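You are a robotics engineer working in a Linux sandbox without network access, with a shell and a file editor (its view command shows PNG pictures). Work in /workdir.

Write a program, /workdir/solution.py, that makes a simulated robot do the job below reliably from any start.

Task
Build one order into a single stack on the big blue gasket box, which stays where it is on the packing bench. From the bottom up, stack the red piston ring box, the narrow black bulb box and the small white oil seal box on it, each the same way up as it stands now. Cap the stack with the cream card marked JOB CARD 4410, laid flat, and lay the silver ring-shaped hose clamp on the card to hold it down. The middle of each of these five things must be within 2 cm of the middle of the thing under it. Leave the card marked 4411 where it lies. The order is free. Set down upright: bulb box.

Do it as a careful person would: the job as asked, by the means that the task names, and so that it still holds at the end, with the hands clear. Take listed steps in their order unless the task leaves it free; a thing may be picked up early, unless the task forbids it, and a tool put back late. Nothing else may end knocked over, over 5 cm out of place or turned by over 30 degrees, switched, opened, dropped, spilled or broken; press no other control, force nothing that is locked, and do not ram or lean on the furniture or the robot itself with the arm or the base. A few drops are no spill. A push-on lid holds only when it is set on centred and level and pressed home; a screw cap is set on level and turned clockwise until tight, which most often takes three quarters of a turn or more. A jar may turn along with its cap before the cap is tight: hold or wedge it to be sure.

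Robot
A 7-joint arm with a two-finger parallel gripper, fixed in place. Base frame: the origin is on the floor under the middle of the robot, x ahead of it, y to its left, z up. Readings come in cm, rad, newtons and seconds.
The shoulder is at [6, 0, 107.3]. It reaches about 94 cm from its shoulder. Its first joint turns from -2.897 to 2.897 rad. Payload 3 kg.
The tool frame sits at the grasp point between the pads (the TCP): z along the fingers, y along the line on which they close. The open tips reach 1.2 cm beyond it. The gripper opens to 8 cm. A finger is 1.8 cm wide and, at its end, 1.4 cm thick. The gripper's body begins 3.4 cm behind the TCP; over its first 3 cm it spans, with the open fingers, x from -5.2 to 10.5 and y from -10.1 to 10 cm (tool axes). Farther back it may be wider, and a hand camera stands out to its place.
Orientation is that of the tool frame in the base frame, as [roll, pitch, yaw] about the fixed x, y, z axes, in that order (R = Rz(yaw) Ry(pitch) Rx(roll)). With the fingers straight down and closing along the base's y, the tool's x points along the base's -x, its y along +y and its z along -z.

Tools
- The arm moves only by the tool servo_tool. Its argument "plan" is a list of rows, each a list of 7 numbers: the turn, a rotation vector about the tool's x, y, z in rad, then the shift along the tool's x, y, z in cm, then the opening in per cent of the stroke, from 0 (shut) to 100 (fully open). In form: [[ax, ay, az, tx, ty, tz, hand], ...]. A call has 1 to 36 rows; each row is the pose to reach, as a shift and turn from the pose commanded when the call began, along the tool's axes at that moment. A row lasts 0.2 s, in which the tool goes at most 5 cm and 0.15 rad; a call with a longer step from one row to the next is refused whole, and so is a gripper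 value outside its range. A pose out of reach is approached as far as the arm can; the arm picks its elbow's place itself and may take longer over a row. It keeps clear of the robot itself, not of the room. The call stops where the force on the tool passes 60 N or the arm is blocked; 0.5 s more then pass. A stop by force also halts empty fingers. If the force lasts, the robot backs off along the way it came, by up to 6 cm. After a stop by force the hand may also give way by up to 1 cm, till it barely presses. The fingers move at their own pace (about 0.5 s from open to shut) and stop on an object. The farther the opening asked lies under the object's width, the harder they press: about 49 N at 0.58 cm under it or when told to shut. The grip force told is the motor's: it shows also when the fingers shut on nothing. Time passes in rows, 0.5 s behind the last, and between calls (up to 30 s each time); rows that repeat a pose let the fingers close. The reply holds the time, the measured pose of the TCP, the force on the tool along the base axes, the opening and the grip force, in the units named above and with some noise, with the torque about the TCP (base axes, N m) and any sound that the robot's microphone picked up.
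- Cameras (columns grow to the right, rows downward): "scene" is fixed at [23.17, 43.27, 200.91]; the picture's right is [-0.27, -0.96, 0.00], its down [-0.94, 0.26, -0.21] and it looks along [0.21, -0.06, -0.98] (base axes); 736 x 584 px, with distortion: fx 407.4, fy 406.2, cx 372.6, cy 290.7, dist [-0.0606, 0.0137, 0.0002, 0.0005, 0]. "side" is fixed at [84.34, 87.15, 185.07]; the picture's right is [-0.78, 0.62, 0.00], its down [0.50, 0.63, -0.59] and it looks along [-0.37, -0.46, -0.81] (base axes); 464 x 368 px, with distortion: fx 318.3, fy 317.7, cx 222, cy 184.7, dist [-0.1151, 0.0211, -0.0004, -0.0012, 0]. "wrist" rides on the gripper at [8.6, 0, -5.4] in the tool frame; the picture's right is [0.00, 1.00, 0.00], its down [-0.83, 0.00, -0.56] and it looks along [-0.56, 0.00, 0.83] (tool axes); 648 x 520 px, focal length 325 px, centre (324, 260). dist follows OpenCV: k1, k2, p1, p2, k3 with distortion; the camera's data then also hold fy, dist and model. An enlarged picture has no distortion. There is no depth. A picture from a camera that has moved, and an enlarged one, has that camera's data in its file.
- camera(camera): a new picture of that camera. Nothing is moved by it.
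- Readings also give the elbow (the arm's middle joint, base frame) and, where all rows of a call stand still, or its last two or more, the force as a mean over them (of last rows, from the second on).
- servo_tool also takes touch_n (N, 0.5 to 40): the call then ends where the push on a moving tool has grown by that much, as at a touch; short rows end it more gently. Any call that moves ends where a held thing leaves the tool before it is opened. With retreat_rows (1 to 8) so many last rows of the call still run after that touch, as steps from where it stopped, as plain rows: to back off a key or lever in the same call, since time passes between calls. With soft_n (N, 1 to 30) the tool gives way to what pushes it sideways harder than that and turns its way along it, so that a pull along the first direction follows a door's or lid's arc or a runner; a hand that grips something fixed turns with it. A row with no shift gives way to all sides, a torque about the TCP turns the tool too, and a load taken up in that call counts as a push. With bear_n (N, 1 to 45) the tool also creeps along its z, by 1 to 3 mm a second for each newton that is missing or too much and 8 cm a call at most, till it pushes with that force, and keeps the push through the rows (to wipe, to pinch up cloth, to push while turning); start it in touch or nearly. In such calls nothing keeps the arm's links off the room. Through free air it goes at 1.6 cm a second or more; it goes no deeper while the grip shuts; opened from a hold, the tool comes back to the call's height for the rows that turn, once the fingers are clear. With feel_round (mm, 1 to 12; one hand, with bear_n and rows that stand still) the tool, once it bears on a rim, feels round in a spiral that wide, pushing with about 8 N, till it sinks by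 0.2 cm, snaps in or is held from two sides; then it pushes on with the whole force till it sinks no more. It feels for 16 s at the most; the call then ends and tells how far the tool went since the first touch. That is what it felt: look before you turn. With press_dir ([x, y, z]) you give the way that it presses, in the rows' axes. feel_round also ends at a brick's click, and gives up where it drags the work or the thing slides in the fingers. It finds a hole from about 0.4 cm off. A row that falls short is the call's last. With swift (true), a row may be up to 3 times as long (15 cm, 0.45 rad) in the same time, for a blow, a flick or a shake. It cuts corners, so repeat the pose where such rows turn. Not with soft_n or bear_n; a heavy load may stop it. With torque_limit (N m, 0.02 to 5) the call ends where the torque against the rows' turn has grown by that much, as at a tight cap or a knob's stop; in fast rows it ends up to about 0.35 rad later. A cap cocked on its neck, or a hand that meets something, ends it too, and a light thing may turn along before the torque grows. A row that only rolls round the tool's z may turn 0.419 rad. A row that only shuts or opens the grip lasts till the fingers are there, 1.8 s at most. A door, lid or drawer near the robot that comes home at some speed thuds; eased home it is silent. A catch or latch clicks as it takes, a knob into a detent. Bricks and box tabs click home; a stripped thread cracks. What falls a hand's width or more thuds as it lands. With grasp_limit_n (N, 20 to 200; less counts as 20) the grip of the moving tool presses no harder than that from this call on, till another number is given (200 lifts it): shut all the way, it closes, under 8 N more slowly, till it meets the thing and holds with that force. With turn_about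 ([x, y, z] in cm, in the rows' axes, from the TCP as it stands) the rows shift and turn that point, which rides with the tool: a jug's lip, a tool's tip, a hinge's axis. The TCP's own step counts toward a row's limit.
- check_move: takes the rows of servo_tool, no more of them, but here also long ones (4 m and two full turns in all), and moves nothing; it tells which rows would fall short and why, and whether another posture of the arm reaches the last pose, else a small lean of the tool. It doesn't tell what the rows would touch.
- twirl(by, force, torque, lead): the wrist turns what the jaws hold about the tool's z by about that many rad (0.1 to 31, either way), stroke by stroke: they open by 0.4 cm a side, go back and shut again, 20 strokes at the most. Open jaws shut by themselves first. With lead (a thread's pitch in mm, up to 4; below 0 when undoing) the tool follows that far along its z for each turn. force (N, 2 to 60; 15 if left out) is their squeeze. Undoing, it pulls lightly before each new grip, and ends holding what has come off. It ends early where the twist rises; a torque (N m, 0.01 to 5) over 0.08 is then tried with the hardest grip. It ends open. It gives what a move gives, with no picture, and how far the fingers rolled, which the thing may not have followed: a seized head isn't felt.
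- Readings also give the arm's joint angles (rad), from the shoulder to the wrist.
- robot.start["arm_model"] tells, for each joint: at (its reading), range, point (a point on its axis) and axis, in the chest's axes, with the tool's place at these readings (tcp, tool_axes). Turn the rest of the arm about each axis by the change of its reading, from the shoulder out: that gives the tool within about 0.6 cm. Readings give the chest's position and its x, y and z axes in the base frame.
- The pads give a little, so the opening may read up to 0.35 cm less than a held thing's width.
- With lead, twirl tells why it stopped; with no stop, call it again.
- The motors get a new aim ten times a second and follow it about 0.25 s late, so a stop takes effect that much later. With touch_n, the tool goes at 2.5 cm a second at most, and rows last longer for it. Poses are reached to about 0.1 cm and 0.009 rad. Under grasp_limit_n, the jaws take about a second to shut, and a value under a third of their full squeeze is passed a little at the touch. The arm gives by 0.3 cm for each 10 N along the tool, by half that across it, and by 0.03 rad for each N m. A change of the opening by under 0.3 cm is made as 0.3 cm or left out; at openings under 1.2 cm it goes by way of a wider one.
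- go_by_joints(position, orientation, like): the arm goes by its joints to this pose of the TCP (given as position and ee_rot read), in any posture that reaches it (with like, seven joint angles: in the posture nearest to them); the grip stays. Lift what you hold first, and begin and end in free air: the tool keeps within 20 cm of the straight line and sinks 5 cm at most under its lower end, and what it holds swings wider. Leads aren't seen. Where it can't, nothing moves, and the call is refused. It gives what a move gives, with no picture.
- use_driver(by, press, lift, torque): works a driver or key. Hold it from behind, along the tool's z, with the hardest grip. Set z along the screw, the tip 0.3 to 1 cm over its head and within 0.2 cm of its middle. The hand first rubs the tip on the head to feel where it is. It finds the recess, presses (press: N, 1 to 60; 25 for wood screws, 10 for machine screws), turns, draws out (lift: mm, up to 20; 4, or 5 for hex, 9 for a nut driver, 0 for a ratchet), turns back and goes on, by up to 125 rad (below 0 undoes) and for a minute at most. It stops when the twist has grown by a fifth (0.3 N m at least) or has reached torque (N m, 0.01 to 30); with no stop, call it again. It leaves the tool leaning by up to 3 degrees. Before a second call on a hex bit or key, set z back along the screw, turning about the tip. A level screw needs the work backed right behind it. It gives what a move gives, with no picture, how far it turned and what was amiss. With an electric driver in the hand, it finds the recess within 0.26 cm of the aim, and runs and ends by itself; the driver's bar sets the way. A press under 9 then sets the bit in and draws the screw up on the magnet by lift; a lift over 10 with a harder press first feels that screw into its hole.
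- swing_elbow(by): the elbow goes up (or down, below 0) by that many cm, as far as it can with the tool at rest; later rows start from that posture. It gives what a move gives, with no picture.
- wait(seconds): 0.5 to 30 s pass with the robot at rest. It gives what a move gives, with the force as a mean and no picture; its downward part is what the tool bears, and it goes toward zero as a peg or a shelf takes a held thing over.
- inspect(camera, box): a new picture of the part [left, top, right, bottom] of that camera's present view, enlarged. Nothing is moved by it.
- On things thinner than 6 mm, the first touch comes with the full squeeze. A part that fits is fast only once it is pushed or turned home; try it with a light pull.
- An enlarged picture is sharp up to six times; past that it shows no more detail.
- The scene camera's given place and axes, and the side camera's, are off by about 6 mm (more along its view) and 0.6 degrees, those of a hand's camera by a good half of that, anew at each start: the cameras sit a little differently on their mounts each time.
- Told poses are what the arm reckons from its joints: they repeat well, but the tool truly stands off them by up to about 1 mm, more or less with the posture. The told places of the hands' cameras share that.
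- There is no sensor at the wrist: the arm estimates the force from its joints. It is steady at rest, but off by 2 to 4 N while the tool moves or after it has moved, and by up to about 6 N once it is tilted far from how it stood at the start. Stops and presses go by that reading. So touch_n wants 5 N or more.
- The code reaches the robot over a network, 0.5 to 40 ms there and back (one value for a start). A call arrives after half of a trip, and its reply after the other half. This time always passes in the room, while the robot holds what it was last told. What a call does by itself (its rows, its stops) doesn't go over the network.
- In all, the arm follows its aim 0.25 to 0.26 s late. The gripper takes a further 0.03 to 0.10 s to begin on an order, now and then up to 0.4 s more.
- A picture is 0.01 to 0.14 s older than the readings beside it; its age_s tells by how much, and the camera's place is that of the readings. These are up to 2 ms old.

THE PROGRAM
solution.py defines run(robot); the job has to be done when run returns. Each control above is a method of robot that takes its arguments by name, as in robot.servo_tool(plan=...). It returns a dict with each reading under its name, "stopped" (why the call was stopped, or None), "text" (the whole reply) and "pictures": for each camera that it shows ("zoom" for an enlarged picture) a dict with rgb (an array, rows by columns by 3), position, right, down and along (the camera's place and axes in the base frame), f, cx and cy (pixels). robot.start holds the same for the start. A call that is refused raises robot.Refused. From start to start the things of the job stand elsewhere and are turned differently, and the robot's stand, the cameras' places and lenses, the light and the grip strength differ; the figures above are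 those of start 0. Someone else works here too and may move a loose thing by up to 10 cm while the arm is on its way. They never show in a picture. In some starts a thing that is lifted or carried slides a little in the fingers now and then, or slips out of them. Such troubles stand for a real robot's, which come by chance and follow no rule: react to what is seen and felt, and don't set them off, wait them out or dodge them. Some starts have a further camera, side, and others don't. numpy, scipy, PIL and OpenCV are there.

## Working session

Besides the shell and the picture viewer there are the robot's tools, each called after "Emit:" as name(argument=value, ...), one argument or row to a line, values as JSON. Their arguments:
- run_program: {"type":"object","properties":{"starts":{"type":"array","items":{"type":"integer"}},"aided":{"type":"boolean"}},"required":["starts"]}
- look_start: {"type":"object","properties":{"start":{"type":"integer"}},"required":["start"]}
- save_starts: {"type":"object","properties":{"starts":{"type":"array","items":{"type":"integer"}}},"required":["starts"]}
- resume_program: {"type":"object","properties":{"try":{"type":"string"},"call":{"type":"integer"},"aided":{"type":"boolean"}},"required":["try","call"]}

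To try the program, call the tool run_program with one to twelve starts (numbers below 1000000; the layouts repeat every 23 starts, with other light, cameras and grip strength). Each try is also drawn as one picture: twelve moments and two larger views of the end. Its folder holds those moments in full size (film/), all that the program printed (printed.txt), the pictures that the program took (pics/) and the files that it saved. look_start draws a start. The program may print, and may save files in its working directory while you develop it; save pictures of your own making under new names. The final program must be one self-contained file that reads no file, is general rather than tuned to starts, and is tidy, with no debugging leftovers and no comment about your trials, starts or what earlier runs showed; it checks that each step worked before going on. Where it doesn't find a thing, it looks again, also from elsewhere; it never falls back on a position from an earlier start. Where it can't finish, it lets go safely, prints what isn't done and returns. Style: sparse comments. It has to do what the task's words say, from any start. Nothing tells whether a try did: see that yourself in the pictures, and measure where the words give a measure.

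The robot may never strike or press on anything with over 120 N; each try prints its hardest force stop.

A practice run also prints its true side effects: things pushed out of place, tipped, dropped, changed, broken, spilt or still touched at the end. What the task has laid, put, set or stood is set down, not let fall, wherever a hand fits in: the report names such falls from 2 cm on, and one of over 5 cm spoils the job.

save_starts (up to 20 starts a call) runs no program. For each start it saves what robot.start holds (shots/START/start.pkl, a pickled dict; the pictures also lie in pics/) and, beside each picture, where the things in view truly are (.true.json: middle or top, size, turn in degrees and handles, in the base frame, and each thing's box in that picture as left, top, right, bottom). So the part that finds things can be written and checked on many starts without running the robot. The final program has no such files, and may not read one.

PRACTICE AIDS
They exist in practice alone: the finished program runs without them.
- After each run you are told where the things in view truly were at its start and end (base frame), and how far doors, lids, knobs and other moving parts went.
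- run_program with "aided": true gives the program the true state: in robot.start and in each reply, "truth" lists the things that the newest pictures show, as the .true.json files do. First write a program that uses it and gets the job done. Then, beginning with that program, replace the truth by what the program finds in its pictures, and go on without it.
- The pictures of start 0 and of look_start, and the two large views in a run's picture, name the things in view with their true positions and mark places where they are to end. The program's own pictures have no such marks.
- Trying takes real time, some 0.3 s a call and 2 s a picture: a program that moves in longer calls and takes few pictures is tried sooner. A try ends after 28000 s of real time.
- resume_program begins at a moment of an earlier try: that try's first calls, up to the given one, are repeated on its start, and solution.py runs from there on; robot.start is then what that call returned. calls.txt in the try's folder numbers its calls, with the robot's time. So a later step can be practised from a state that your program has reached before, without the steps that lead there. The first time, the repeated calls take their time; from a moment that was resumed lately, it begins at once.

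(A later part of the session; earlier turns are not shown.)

View /workdir/v/scene0.png

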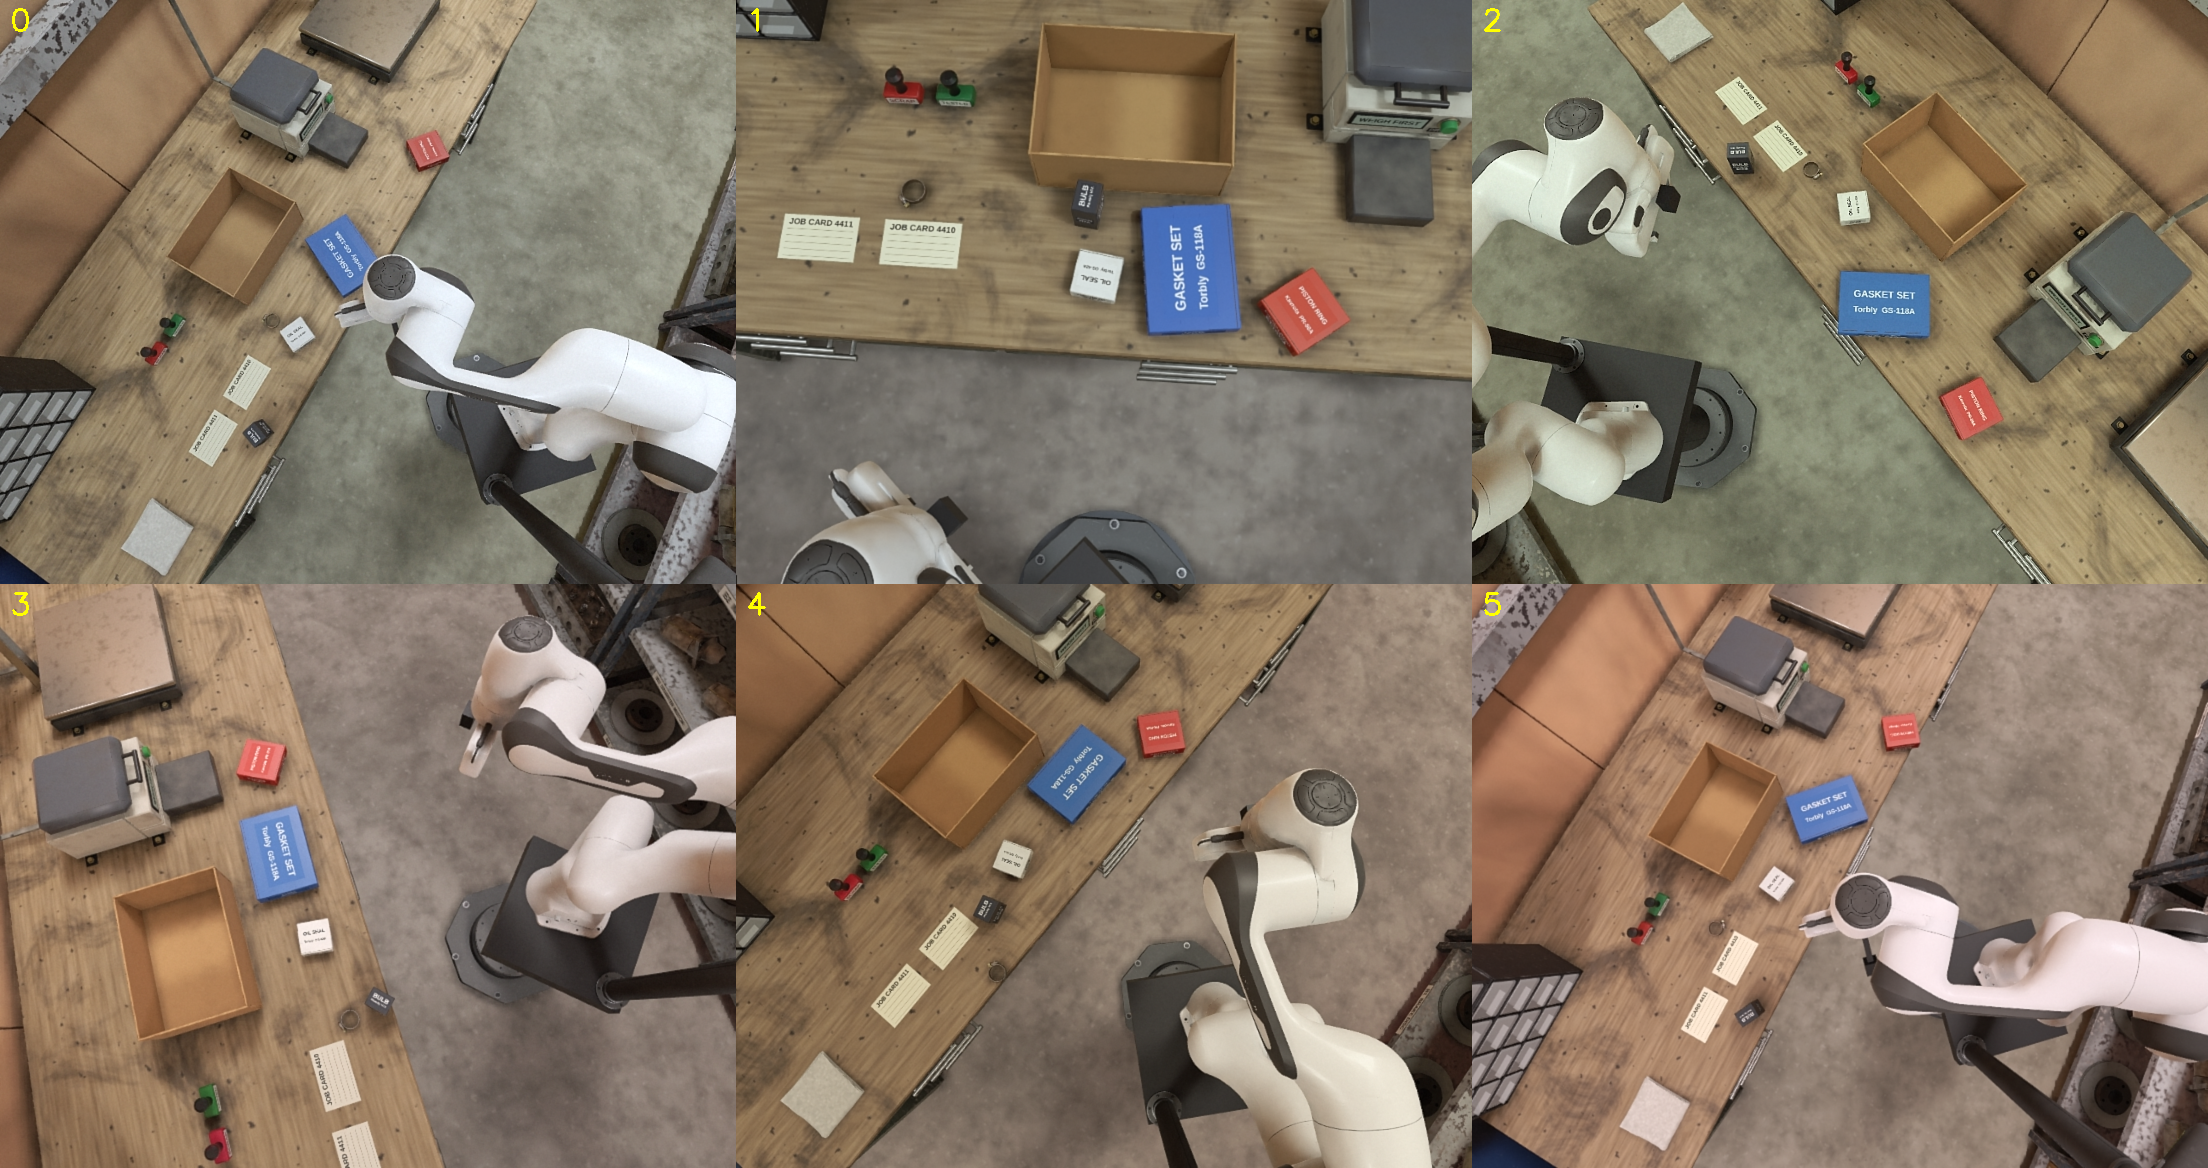

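View /workdir/v/scene1.png

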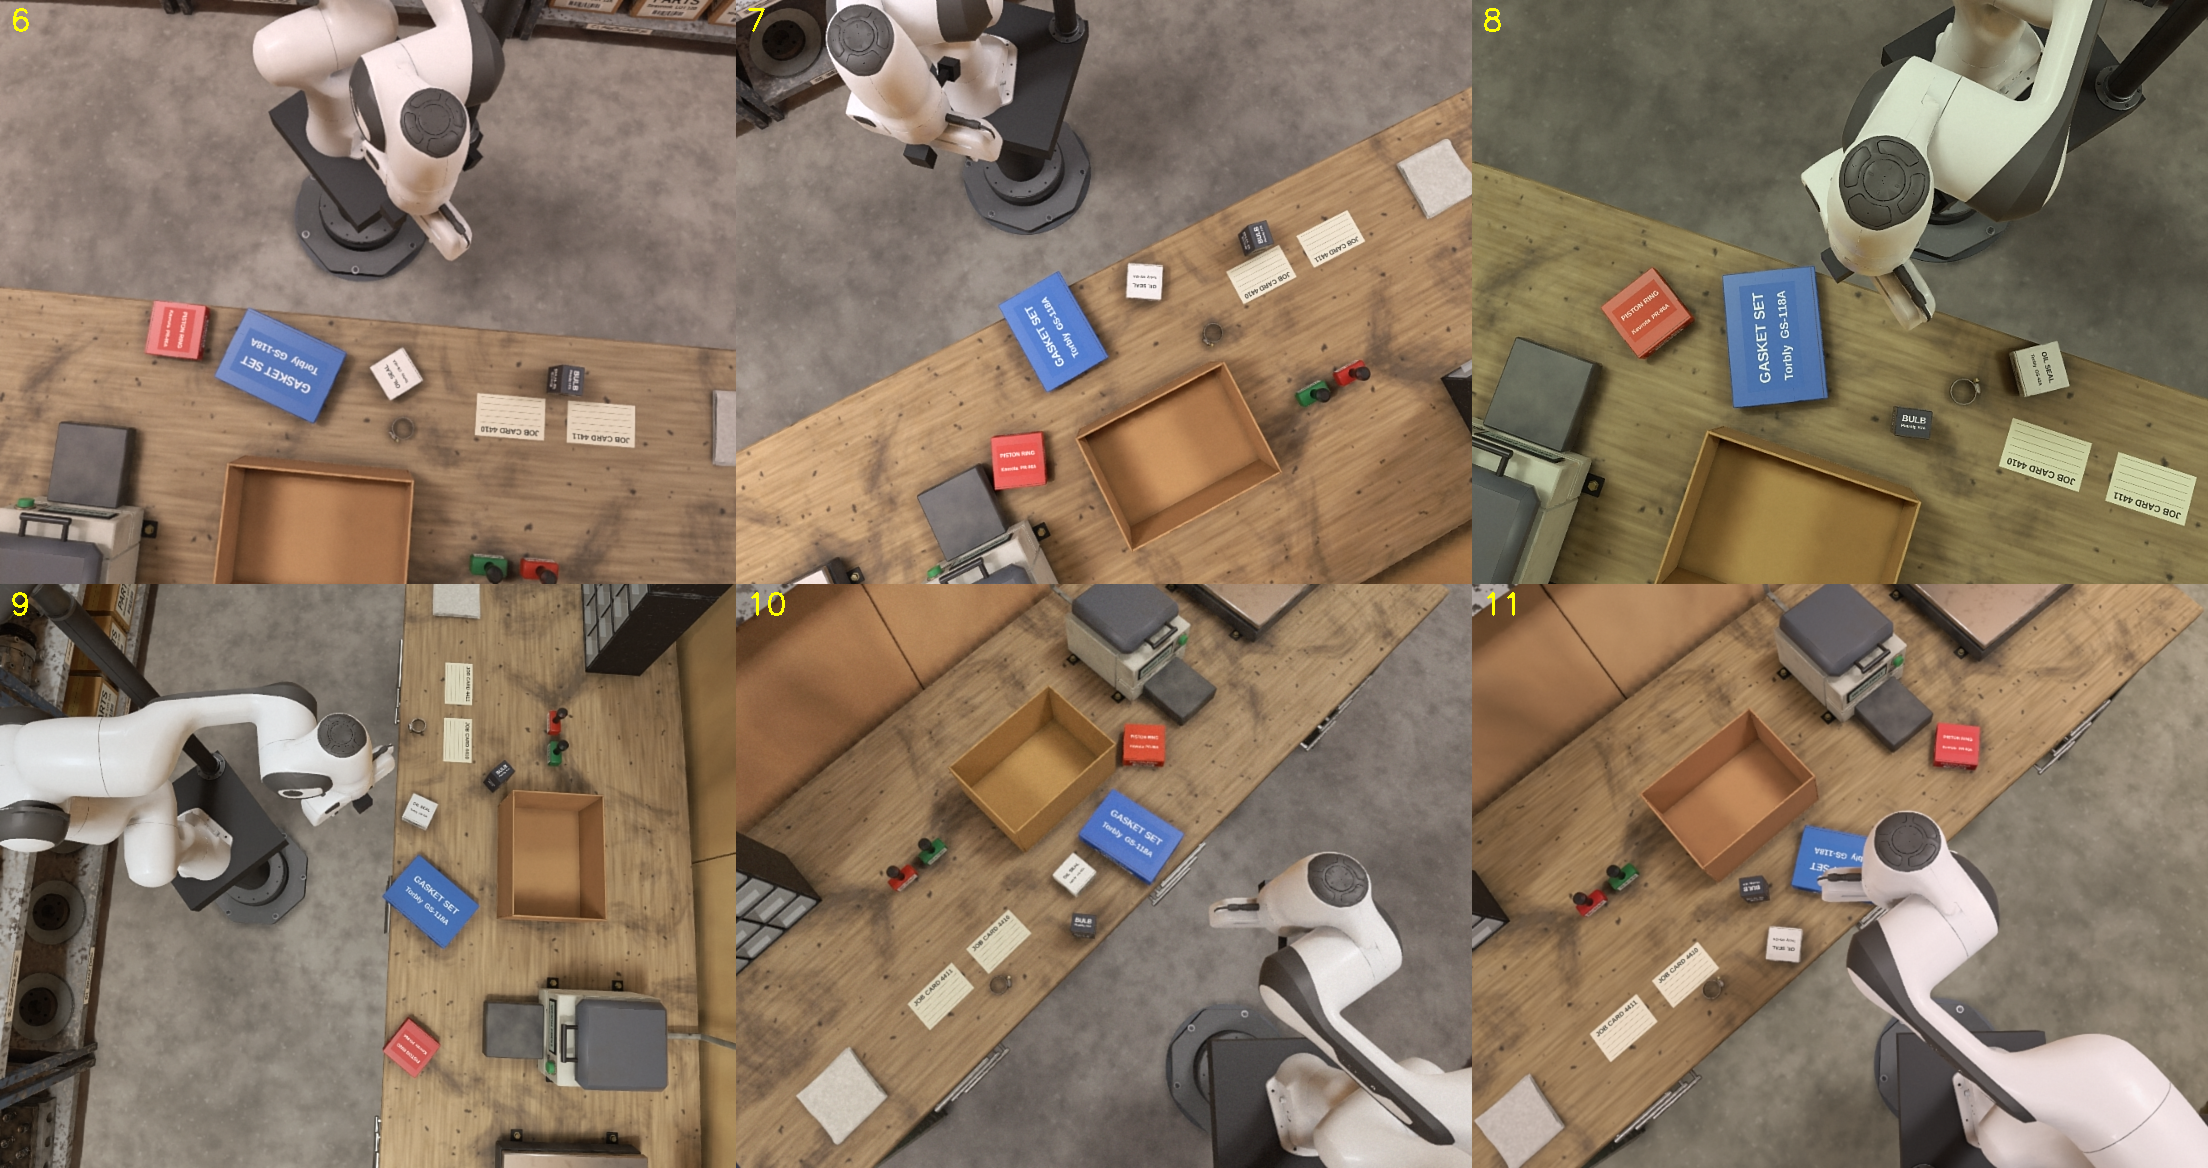

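View /workdir/v/scene2.png

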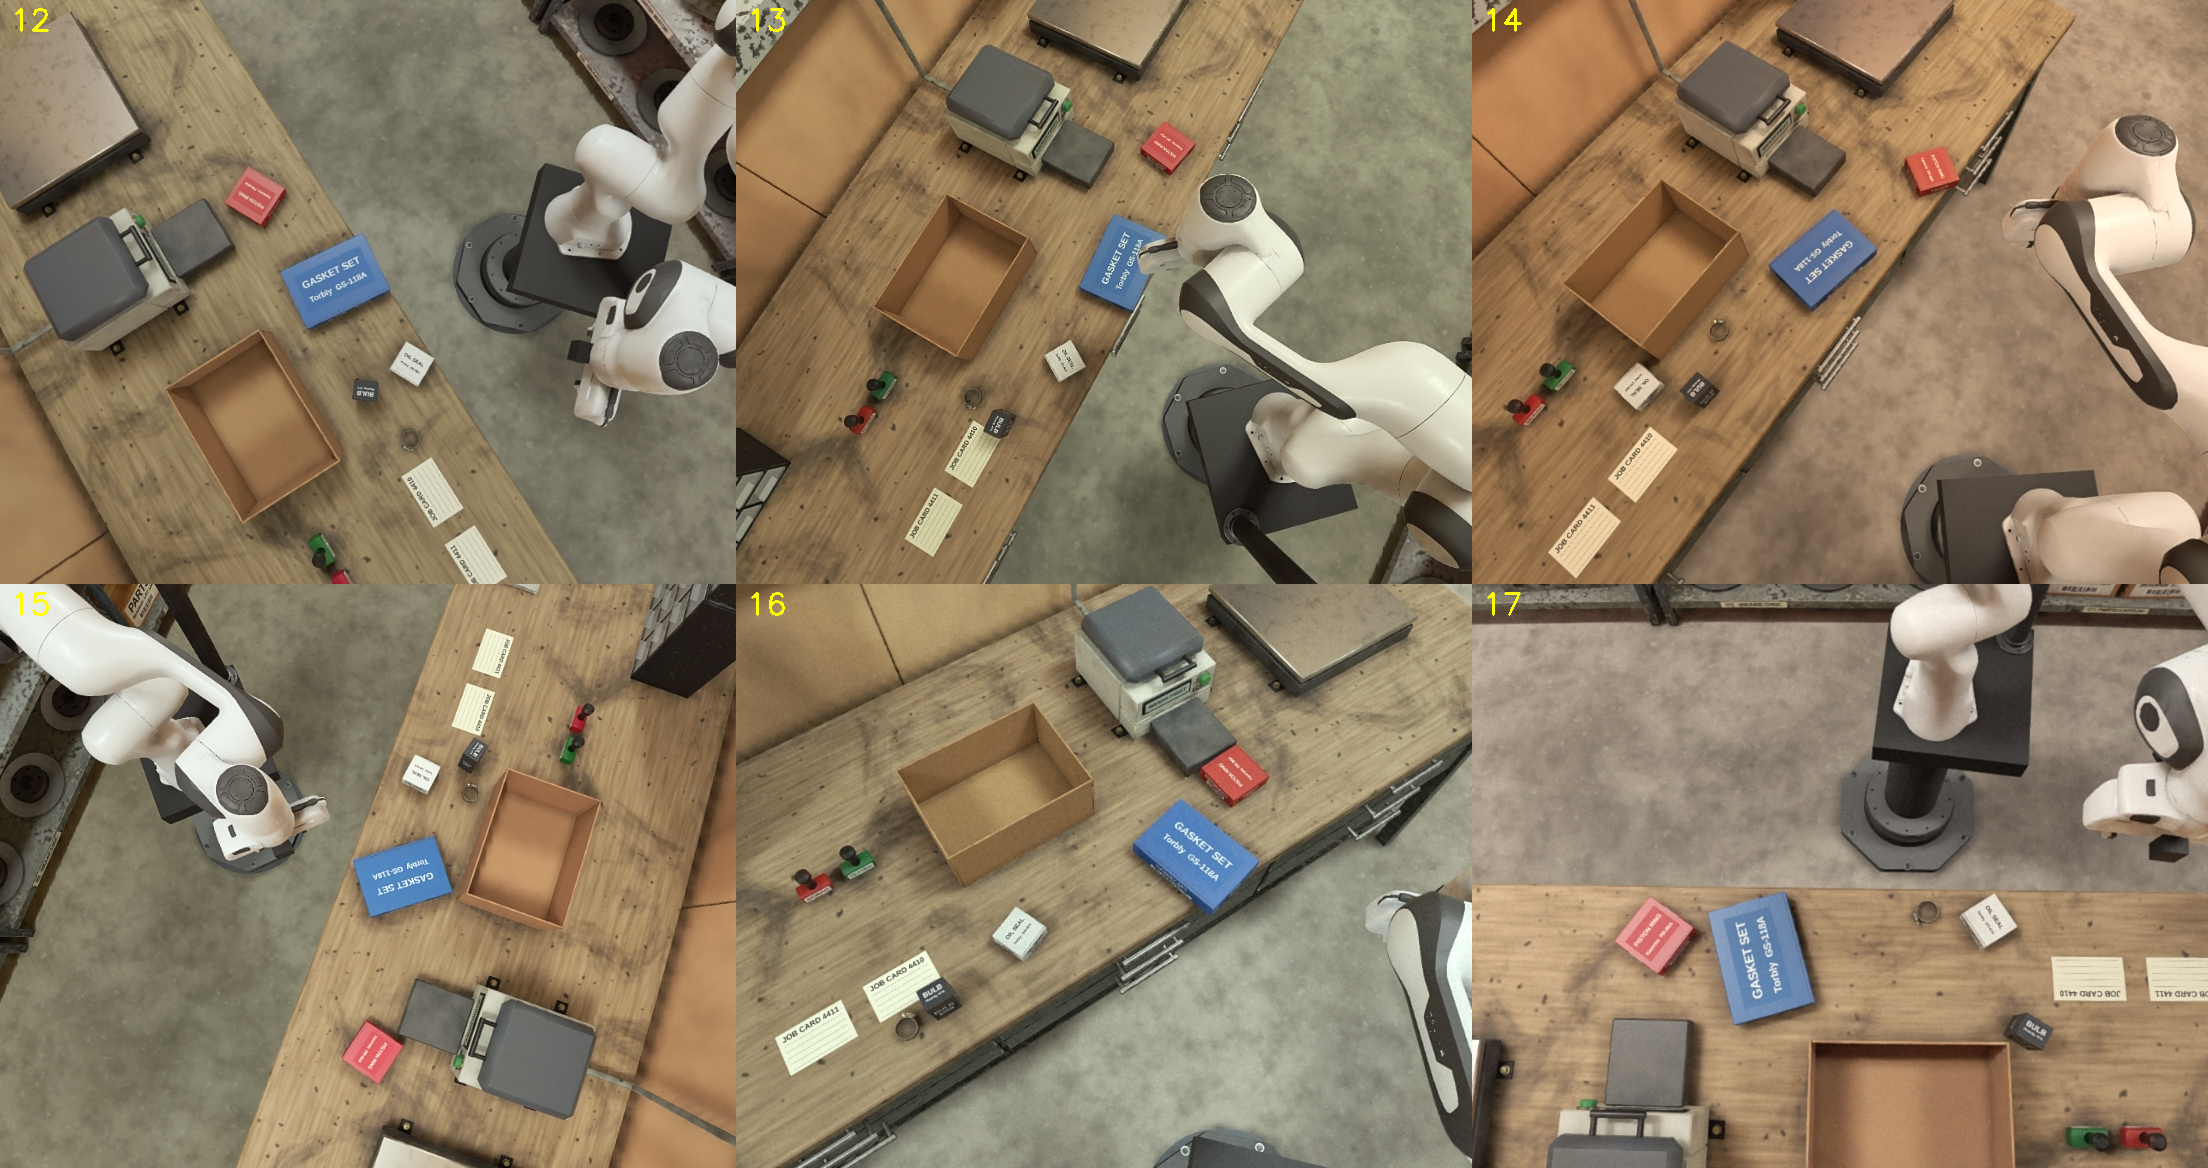

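View /workdir/v/scene3.png

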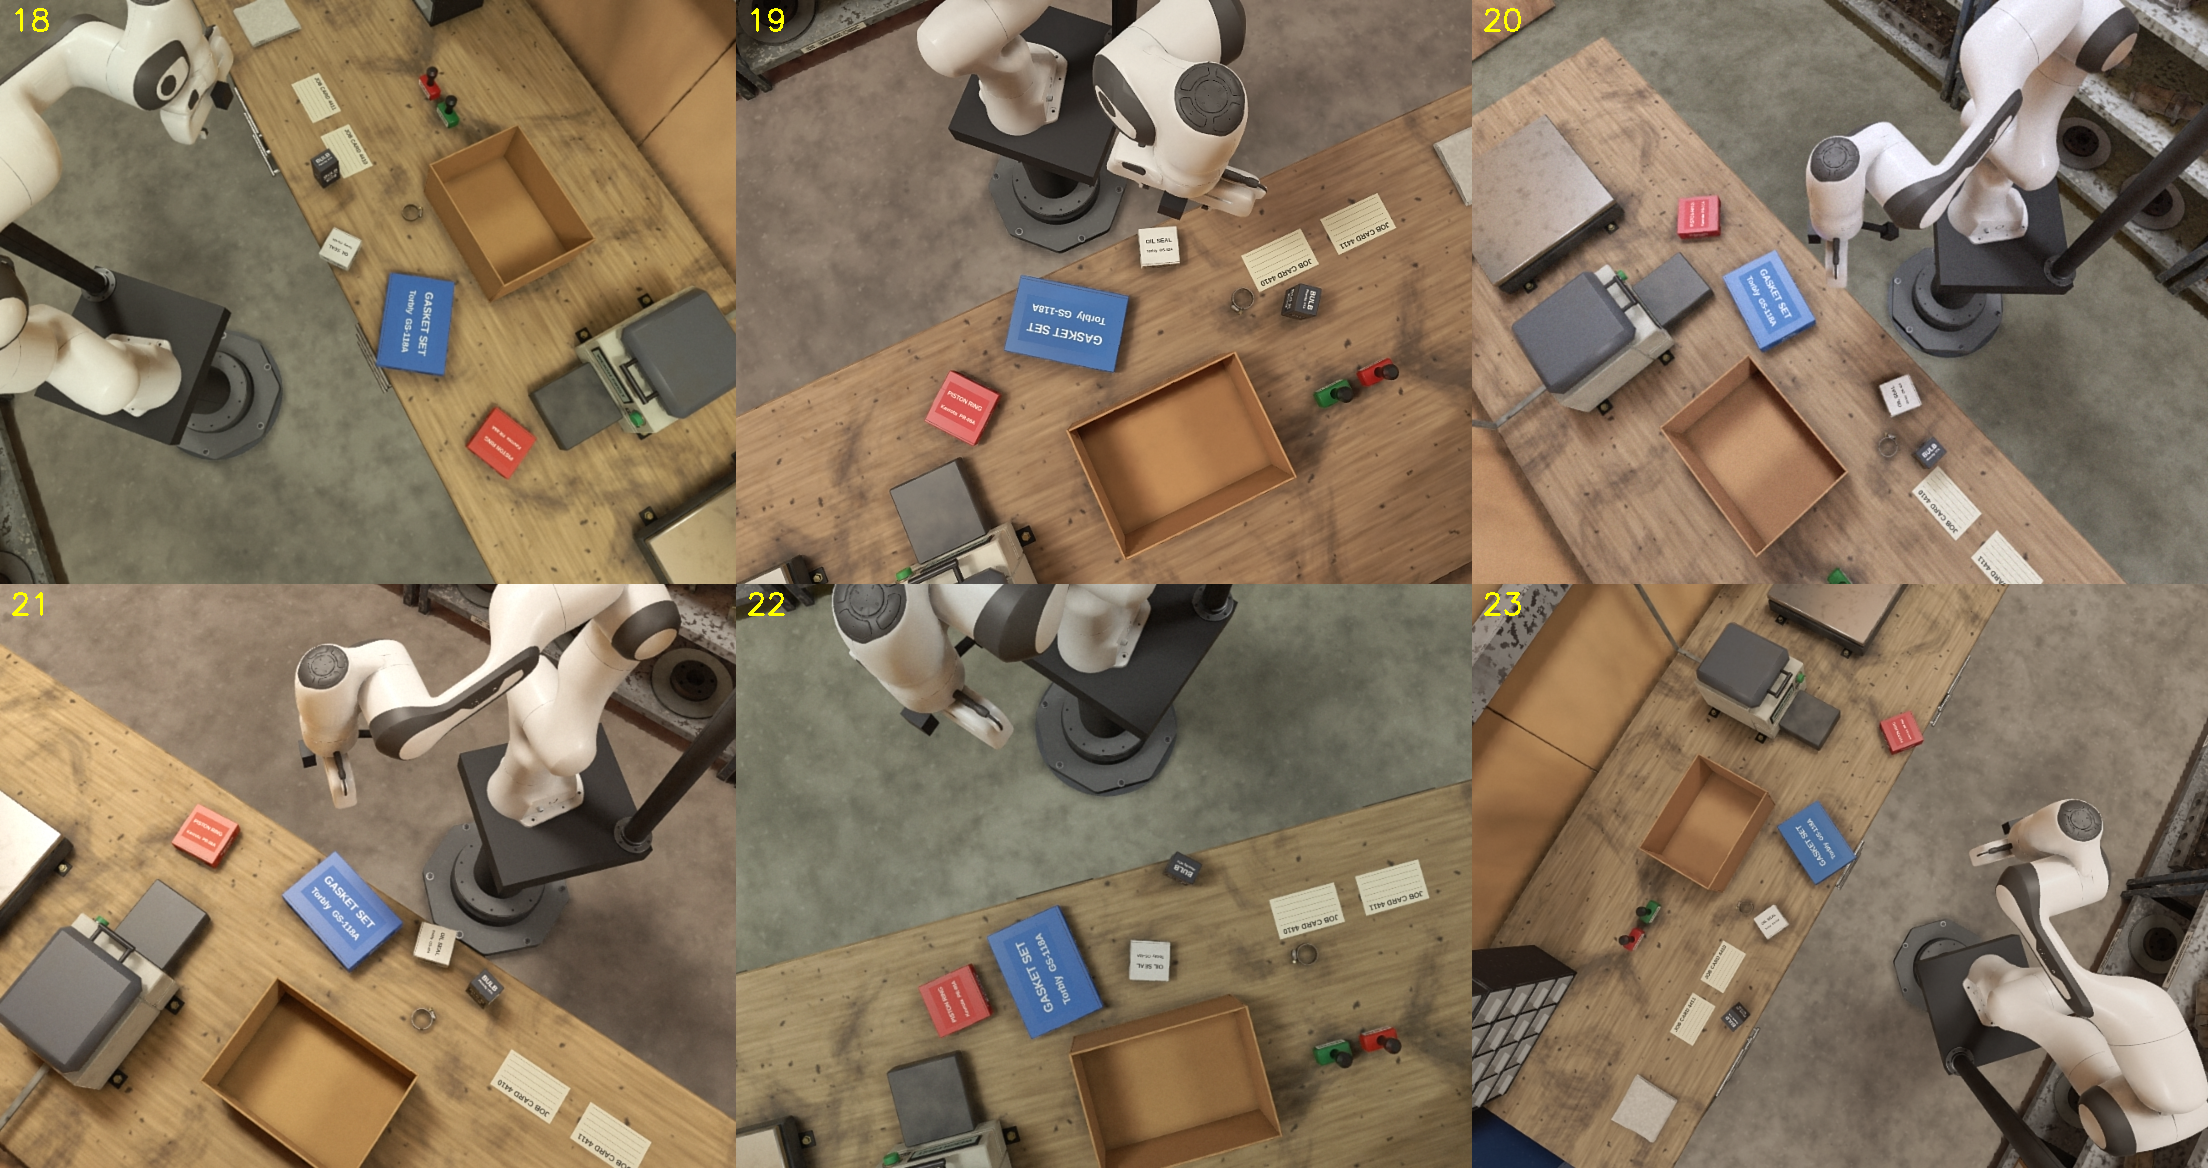

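```bash
mkdir -p /workdir/src /workdir/dev; cd /workdir
cat > dev/lib.py <<'EOF'
import numpy as np, cv2, pickle, json
from scipy.spatial.transform import Rotation as Rot
UP=np.array([0,0,1.])
def unit(v):
    v=np.asarray(v,float); return v/np.linalg.norm(v)
def rv(v): return Rot.from_rotvec(v).as_matrix()
def frame(z,x):
    z=unit(z); x=unit(np.asarray(x,float)-z*np.dot(x,z)); return np.c_[x,np.cross(z,x),z]
def hd(a): return np.array([np.cos(a),np.sin(a),0.])
def down(cam_az,tilt=0.):
    """camera side toward azimuth cam_az; tilt>0 swings fingers toward the camera side"""
    h=hd(cam_az); return frame(-UP*np.cos(tilt)+h*np.sin(tilt),h*np.cos(tilt)+UP*np.sin(tilt))
class Kin:
    def __init__(s,start):
        m=start['arm_model']; C=np.array(start['chest axes']).T; c=np.array(start['chest position'])
        s.q0=np.array(m['at']); s.lim=np.array(m['range'])
        s.pt=c+np.array(m['point'])@C.T; s.ax=np.array(m['axis'])@C.T; s.ax/=np.linalg.norm(s.ax,axis=1)[:,None]
        s.tcp=c+C@np.array(m['tcp']); s.R=C@np.array(m['tool_axes']).T
        s.K=np.array([np.cross(np.eye(3),a) for a in s.ax])
    def fk(s,q):
        q=np.atleast_2d(q); n=len(q); R=np.tile(np.eye(3),(n,1,1)); t=np.zeros((n,3)); P=[];A=[]
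        for i in range(7):
            P.append(R@s.pt[i]+t); A.append(R@s.ax[i])
            d=(q[:,i]-s.q0[i])[:,None,None]
            E=np.eye(3)+np.sin(d)*s.K[i]+(1-np.cos(d))*(s.K[i]@s.K[i])
            R=R@E; t=P[-1]-R@s.pt[i]
        return R@s.tcp+t,R@s.R,np.stack(P,1),np.stack(A,1)
    def ik(s,p,R,q,it=60,pull=0.1):
        q=np.array(np.atleast_2d(q),float); mid=s.lim.mean(1); half=(s.lim[:,1]-s.lim[:,0])/2
        for k in range(it):
            pp,RR,P,A=s.fk(q)
            e=np.c_[(p-pp)/30,Rot.from_matrix(R@RR.transpose(0,2,1)).as_rotvec()]
            J=np.concatenate([np.cross(A,pp[:,None]-P)/30,A],2).transpose(0,2,1)
            Ji=J.transpose(0,2,1)@np.linalg.inv(J@J.transpose(0,2,1)+1e-3*np.eye(6))
            g=-((q-mid)/half)**5*pull*(k<it-5)
            dq=(Ji@(e-(J@g[...,None])[...,0])[...,None])[...,0]+g
            dq*=np.minimum(1,0.5/(np.abs(dq).max(1,keepdims=True)+1e-9))
            q=np.clip(q+dq,s.lim[:,0],s.lim[:,1])
        return q,np.linalg.norm(e,axis=1)
    def margin(s,q): return np.minimum(q-s.lim[:,0],s.lim[:,1]-q).min(-1)
class Cam:
    def __init__(s,d):
        s.d=d; s.rgb=d.get('rgb'); s.p=np.array(d['position'],float); s.R=np.c_[d['right'],d['down'],d['along']].astype(float)
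        s.K=np.array([[d['f'],0,d['cx']],[0,d.get('fy',d['f']),d['cy']],[0,0,1.]]); s.dist=np.array(d.get('dist',np.zeros(5)),float)
    def proj(s,X):
        c=(np.asarray(X,float)-s.p)@s.R; x=c[...,0]/c[...,2]; y=c[...,1]/c[...,2]; k1,k2,p1,p2,k3=s.dist; r=x*x+y*y; g=1+r*(k1+r*(k2+r*k3))
        return np.stack([s.K[0,0]*(x*g+2*p1*x*y+p2*(r+2*x*x))+s.K[0,2],s.K[1,1]*(y*g+p1*(r+2*y*y)+2*p2*x*y)+s.K[1,2]],-1)
    def ray(s,uv):
        n=cv2.undistortPoints(np.array(uv,float).reshape(-1,1,2),s.K,s.dist).reshape(-1,2); return np.c_[n,np.ones(len(n))]@s.R.T
    def hit(s,uv,z):
        r=s.ray(uv); return s.p+r*((z-s.p[2])/r[:,2])[:,None]
class Bot:
    def __init__(s,robot):
        s.r=robot; s.last=robot.start; s.hand=100; s.truth={}; s.note(robot.start); s.n=0
    def note(s,o):
        if 'position' in o: s.last=o
        for t in o.get('truth') or []: s.truth.setdefault(t['name'],t); s.truth[t['name']]=t if t['name']!='job card' or s.truth[t['name']] is t else s.truth[t['name']]
        return o
    @property
    def p(s): return np.array(s.last['position'])
    @property
    def R(s): return Rot.from_euler('xyz',s.last['ee_rot']).as_matrix()
    @property
    def q(s): return np.array(s.last['joint angles'])
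    def show(s,tag=''):
        o=s.last; print(tag,'t',o['clock'],'p',o['position'],'F',o['force'],'w',o['width'],'g',o['grasp_force'],'q',o['joint angles'],o['stopped'])
    def move(s,p=None,R=None,hand=None,step=3.,turn=.12,hold=0,**kw):
        p=s.p if p is None else np.array(p,float); R=s.R if R is None else R
        if hand is not None: s.hand=hand
        while True:
            d=s.R.T@(p-s.p); w=Rot.from_matrix(s.R.T@R).as_rotvec()
            n=int(max(1,np.ceil(np.linalg.norm(d)/step),np.ceil(np.linalg.norm(w)/turn)))
            rows=[[*(w*k/n),*(d*k/n),s.hand] for k in range(1,min(n,36-hold)+1)]
            rows+=[rows[-1]]*hold
            o=s.note(s.r.servo_tool(plan=[[float(x) for x in r] for r in rows],**kw))
            if n<=36-hold or o['stopped']: return o
    def go(s,p,R,like=None):
        kw={} if like is None else {'like':[float(x) for x in like]}
        return s.note(s.r.go_by_joints(position=[float(x) for x in p],orientation=[float(x) for x in Rot.from_matrix(R).as_euler('xyz')],**kw))
    def pic(s,c='wrist'):
        o=s.note(s.r.camera(camera=c)); return Cam(o['pictures'][c])
    def zoom(s,c,X,r):
        cam=Cam(s.r.start['pictures'][c]); u=cam.proj(np.array(X,float)); k=r*cam.K[0,0]/np.linalg.norm(cam.p-X); h,w=cam.rgb.shape[:2]
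        return s.r.inspect(camera=c,box=[int(max(0,u[0]-k)),int(max(0,u[1]-k*.8)),int(min(w,u[0]+k)),int(min(h,u[1]+k*.8))])
EOF
cat > solution.py <<'EOF'
import sys, os
sys.path.insert(0,'/workdir/dev')
print(os.getcwd(), os.path.exists('/workdir/dev/lib.py'))
from lib import *
def run(robot):
    b=Bot(robot); k=Kin(robot.start)
    print(robot.start['truth'])
    T=b.truth; z=T['gasket set box']['foot_top_z'][0]
    o=b.move(b.p+[0,0,5]); print(o.keys()); print(o['text']); print(list(o['pictures']))
    n=hd(np.pi/4); t=hd(3*np.pi/4)
    for s in (-50,-10,30):
        b.move(n*47+t*s+UP*(z+12),down(np.pi/4+np.pi,-.5)); b.show(); c=b.pic()
        print(k.fk(b.q)[0])
    o=b.zoom('side',b.p,25); print(o['text']); print({a:(v if a!='rgb' else v.shape) for a,v in o['pictures']['zoom'].items()})
    o=b.zoom('scene',np.array(T['hose clamp']['centre']),20); print(o['text']); print({a:(v if a!='rgb' else v.shape) for a,v in o['pictures']['zoom'].items()})
    o=robot.inspect(camera='wrist',box=[200,200,400,360]); print(o['text']);print({a:(v if a!='rgb' else v.shape) for a,v in o['pictures']['zoom'].items()})
    o=robot.check_move(plan=[[0,0,0,0,0,-10,100],[0,0,0,-80,0,-10,100]]); print(o)
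EOF
```

```text
(no output)
```

Emit:
run_program(
  starts=[0],
  aided=true,
)

```text
start 0: the program ran to its end; ended at 12 s after 11 calls; force stops 0; side effects: none; picture: runs/003_start0/film.png
truly, at the start (base frame, cm): piston ring box middle [85.2, 9.1, 89.8], turned 6.0 degrees; gasket set box middle [59.5, 41.9, 90.1], turned 18.0 degrees; bulb box middle [18.7, 75.5, 92.3], turned 28.0 degrees; oil seal box middle [41.1, 60.1, 89.8], turned -69.0 degrees; job card middle [32.4, 76.9, 88.3], turned -45.0 degrees; hose clamp middle [47.2, 66.6, 88.9], turned 48.0 degrees
truly, at the end (base frame, cm): piston ring box middle [85.2, 9.1, 89.8], turned 6.0 degrees; gasket set box middle [59.5, 41.9, 90.1], turned 18.0 degrees; bulb box middle [18.7, 75.5, 92.3], turned 28.0 degrees; oil seal box middle [41.1, 60.1, 89.8], turned -69.0 degrees; job card middle [32.4, 76.9, 88.3], turned -45.0 degrees; hose clamp middle [47.2, 66.6, 88.9], turned 48.0 degrees; job card middle [20.4, 88.9, 88.3], turned -45.0 degrees
 t 8.7 p [40.23, 26.18, 100.12] F [-0.3, 1.4, -0.9] w 8.01 g 0.0 q [0.681, -0.387, 0.007, 2.871, 0.286, 0.166, -0.363] None
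[[ 40.22857112  26.19632436 100.1026737 ]]
 t 12.1 p [11.98, 54.45, 100.22] F [-1.2, -0.6, -0.4] w 8.01 g 0.1 q [0.024, -0.323, 1.484, 2.44, -0.065, 0.365, 0.833] None
[[ 11.96689251  54.4563413  100.21295906]]
3.21 times; it has an f, cx and cy of its own
{'position': array([ 84.34,  87.15, 185.07]), 'right': array([-0.7846,  0.62  ,  0.    ]), 'down': array([ 0.4997,  0.6324, -0.5919]), 'along': array([-0.3669, -0.4644, -0.806 ]), 'f': 1022.0, 'cx': -112.8, 'cy': 251.3, 'age_s': 0.027, 'rgb': (374, 464, 3)}
5.12 times; it has an f, cx and cy of its own
{'position': array([ 23.17,  43.27, 200.91]), 'right': array([-0.2662, -0.9639,  0.    ]), 'down': array([-0.9415,  0.26  , -0.2145]), 'along': array([ 0.2068, -0.0571, -0.9767]), 'f': 2084.4, 'cx': 906.8, 'cy': 154.4, 'age_s': 0.037, 'rgb': (582, 736, 3)}
3.24 times; it has an f, cx and cy of its own
{'position': array([  4.88,  47.13, 100.82]), 'right': array([-0.7085,  0.7057, -0.0028]), 'down': array([0.321 , 0.3258, 0.8893]), 'along': array([ 0.6285,  0.6292, -0.4573]), 'f': 1053.8, 'cx': 401.8, 'cy': 195.2, 'age_s': 0.017, 'rgb': (520, 648, 3)}
{'stopped': None, 'text': 'would fall short: row 2 (row 2: the arm is stretched; short by 41.2 cm and 0.0 rad; no clear posture reaches the last pose from here)', 'would fall short': 'row 2 (row 2: the arm is stretched; short by 41.2 cm and 0.0 rad; no clear posture reaches the last pose from here)', 'truth': [{'name': 'piston ring box', 'centre': [85.2, 9.1, 89.8], 'size': [10.0, 10.0, 3.0], 'yaw': 6.0, 'tilt': 0, 'foot_top_z': [88.3, 91.3]}, {'name': 'gasket set box', 'centre': [59.5, 41.9, 90.1], 'size': [20.0, 14.0, 3.5], 'yaw': 18.0, 'tilt': 0, 'foot_top_z': [88.3, 91.8]}, {'name': 'bulb box', 'centre': [18.7, 75.5, 92.3], 'size': [5.0, 4.0, 8.0], 'yaw': 28.0, 'tilt': 0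, 'foot_top_z': [88.3, 96.3]}, {'name': 'oil seal box', 'centre': [41.1, 60.1, 89.8], 'size': [7.0, 7.0, 3.0], 'yaw': -69.0, 'tilt': 0, 'foot_top_z': [88.3, 91.3]}, {'name': 'job card', 'centre': [32.4, 76.9, 88.3], 'size': [12.7, 7.6, 0.1], 'yaw': -45.0, 'tilt': 0, 'foot_top_z': [88.3, 88.4]}, {'name': 'hose clamp', 'centre': [47.2, 66.6, 88.9], 'size': [4.7, 3.9, 1.2], 'yaw': 48.0, 'tilt': 0, 'foot_top_z': [88.3, 89.5]}, {'name': 'job card', 'centre': [20.4, 88.9, 88.3], 'size': [12.7, 7.6, 0.1], 'yaw': -45.0, 'tilt': 0, 'foot_top_z': [88.3, 88.4]}], 'pictures': {}}
```

```bash
cd /workdir; cat runs/003_start0/printed.txt | cut -c1-600 | head -30; cat runs/003_start0/calls.txt | cut -c1-200; ls runs/003_start0 runs/003_start0/*/
```

```text
/workdir/runs/003_start0 True
[{'name': 'piston ring box', 'centre': [85.2, 9.1, 89.8], 'size': [10.0, 10.0, 3.0], 'yaw': 6.0, 'tilt': 0, 'foot_top_z': [88.3, 91.3]}, {'name': 'gasket set box', 'centre': [59.5, 41.9, 90.1], 'size': [20.0, 14.0, 3.5], 'yaw': 18.0, 'tilt': 0, 'foot_top_z': [88.3, 91.8]}, {'name': 'bulb box', 'centre': [18.7, 75.5, 92.3], 'size': [5.0, 4.0, 8.0], 'yaw': 28.0, 'tilt': 0, 'foot_top_z': [88.3, 96.3]}, {'name': 'oil seal box', 'centre': [41.1, 60.1, 89.8], 'size': [7.0, 7.0, 3.0], 'yaw': -69.0, 'tilt': 0, 'foot_top_z': [88.3, 91.3]}, {'name': 'job card', 'centre': [32.4, 76.9, 88.3], 'size': [12.
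dict_keys(['stopped', 'text', 'clock', 'position', 'ee_rot', 'force', 'ft_torque', 'width', 'grasp_force', 'joint angles', 'elbow', "joints allow a turn about the tool's z of", 'chest position', 'chest axes', 'truth', 'pictures'])
clock: 0.9
position: [36.97, 36.52, 120.97]
ee_rot: [-3.142, 0.0, -3.141]
force: [1.6, -1.1, -1.7]
ft_torque: [0.1, 0.21, 0.05]
width: 8.01
grasp_force: 0.1
joint angles: [0.852, -0.26, 0.014, 1.998, 0.003, 1.403, 0.864]
elbow: [5.79, -0.0, 140.0]
joints allow a turn about the tool's z of: [1.222, -4.538]
chest position: [0.0, 0.01, 107.3]
chest axes: [[1.0, 0.0, 0.0], [0.0, 1.0, 0.0], [0.0, 0.0, 1.0]]
[]
 t 5.3 p [68.64, -2.2, 100.33] F [-1.1, -1.0, 1.5] w 8.01 g 0.1 q [0.59, 0.262, -0.716, 2.065, 0.885, 0.737, -1.501] None
[[ 68.61202274  -2.172261   100.35054981]]
 t 8.7 p [40.23, 26.18, 100.12] F [-0.3, 1.4, -0.9] w 8.01 g 0.0 q [0.681, -0.387, 0.007, 2.871, 0.286, 0.166, -0.363] None
[[ 40.22857112  26.19632436 100.1026737 ]]
 t 12.1 p [11.98, 54.45, 100.22] F [-1.2, -0.6, -0.4] w 8.01 g 0.1 q [0.024, -0.323, 1.484, 2.44, -0.065, 0.365, 0.833] None
[[ 11.96689251  54.4563413  100.21295906]]
3.21 times; it has an f, cx and cy of its own
{'position': array([ 84.34,  87.15, 185.07]), 'right': array([-0.7846,  0.62  ,  0.    ]), 'down': array([ 0.4997,  0.6324, -0.5919]), 'along': array([-0.3669, -0.4644, -0.806 ]), 'f': 1022.0, 'cx': -112.8, 'cy': 251.3, 'age_s': 0.027, 'rgb': (374, 464, 3)}
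5.12 times; it has an f, cx and cy of its own
{'position': array([ 23.17,  43.27, 200.91]), 'right': array([-0.2662, -0.9639,  0.    ]), 'down': array([-0.9415,  0.26  , -0.2145]), 'along': array([ 0.2068, -0.0571, -0.9767]), 'f': 2084.4, 'cx': 906.8, 'cy': 154.4, 'age_s': 0.037, 'rgb': (582, 736, 3)}
3.24 times; it has an f, cx and cy of its own
{'position': array([  4.88,  47.13, 100.82]), 'right': array([-0.7085,  0.7057, -0.0028]), 'down': array([0.321 , 0.3258, 0.8893]), 'along': array([ 0.6285,  0.6292, -0.4573]), 'f': 1053.8, 'cx': 401.8, 'cy': 195.2, 'age_s': 0.017, 'rgb': (520, 648, 3)}
{'stopped': None, 'text': 'would fall short: row 2 (row 2: the arm is stretched; short by 41.2 cm and 0.0 rad; no clear posture reaches the last pose from here)', 'would fall short': 'row 2 (row 2: the arm is stretched; short by 41.2 cm and 0.0 rad; no clear posture reaches the last pose from here)', 'truth': [{'name': 'piston ring box', 'centre': [85.2, 9.1, 89.8], 'size': [10.0, 10.0, 3.0], 'yaw': 6.0, 'tilt': 0, 'foot_top_z': [88.3, 91.3]}, {'name': 'gasket set box', 'centre': [59.5, 41.9, 90.1], 'size': [20.0, 14.0, 3.5], 'yaw': 18.0, 'tilt': 0, 'foot_top_z': [88.3, 91.8]}, {'name': 'bulb 
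1 0.9 s servo_tool
2 5.3 s servo_tool
3 5.3 s camera
4 8.7 s servo_tool
5 8.7 s camera
6 12.1 s servo_tool
7 12.1 s camera
8 12.2 s inspect
9 12.2 s inspect
10 12.3 s inspect
11 12.3 s check_move
runs/003_start0:
calls.txt
film
film.png
pics
printed.txt
solution.py

runs/003_start0/film/:
00_0s.png
01_0s.png
02_5s.png
03_5s.png
04_5s.png
05_5s.png
06_12s.png
07_12s.png
08_12s.png
09_12s.png
10_12s.png
11_12s.png

runs/003_start0/pics/:
000_scene.json
000_scene.png
000_side.json
000_side.png
000_wrist.json
000_wrist.png
004_wrist.json
004_wrist.png
006_wrist.json
006_wrist.png
009_wrist.json
009_wrist.png
010_zoom.json
010_zoom.png
011_zoom.json
011_zoom.png
012_zoom.json
012_zoom.png
```

View /workdir/runs/003_start0/film.png

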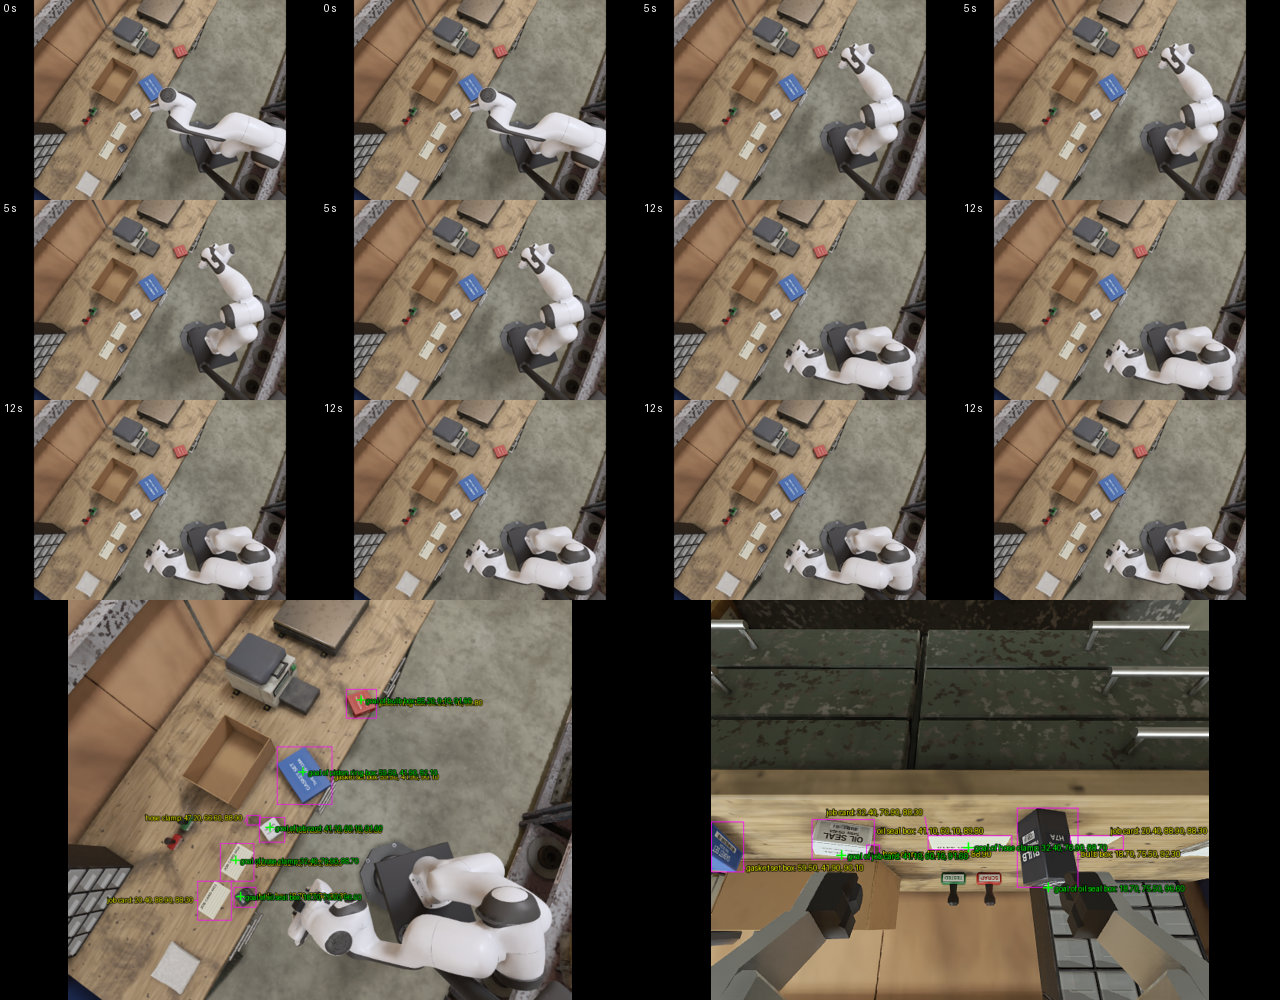

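```bash
cd /workdir; python3 -c "
import cv2,numpy as np
P='runs/003_start0/pics/'
a=[cv2.imread(P+f) for f in ('004_wrist.png','006_wrist.png','010_zoom.png','011_zoom.png')]
a=[cv2.resize(x,(648,520)) for x in a]
cv2.imwrite('v/a.png',np.vstack([np.hstack(a[:2]),np.hstack(a[2:])]))
"
```

```text
(no output)
```

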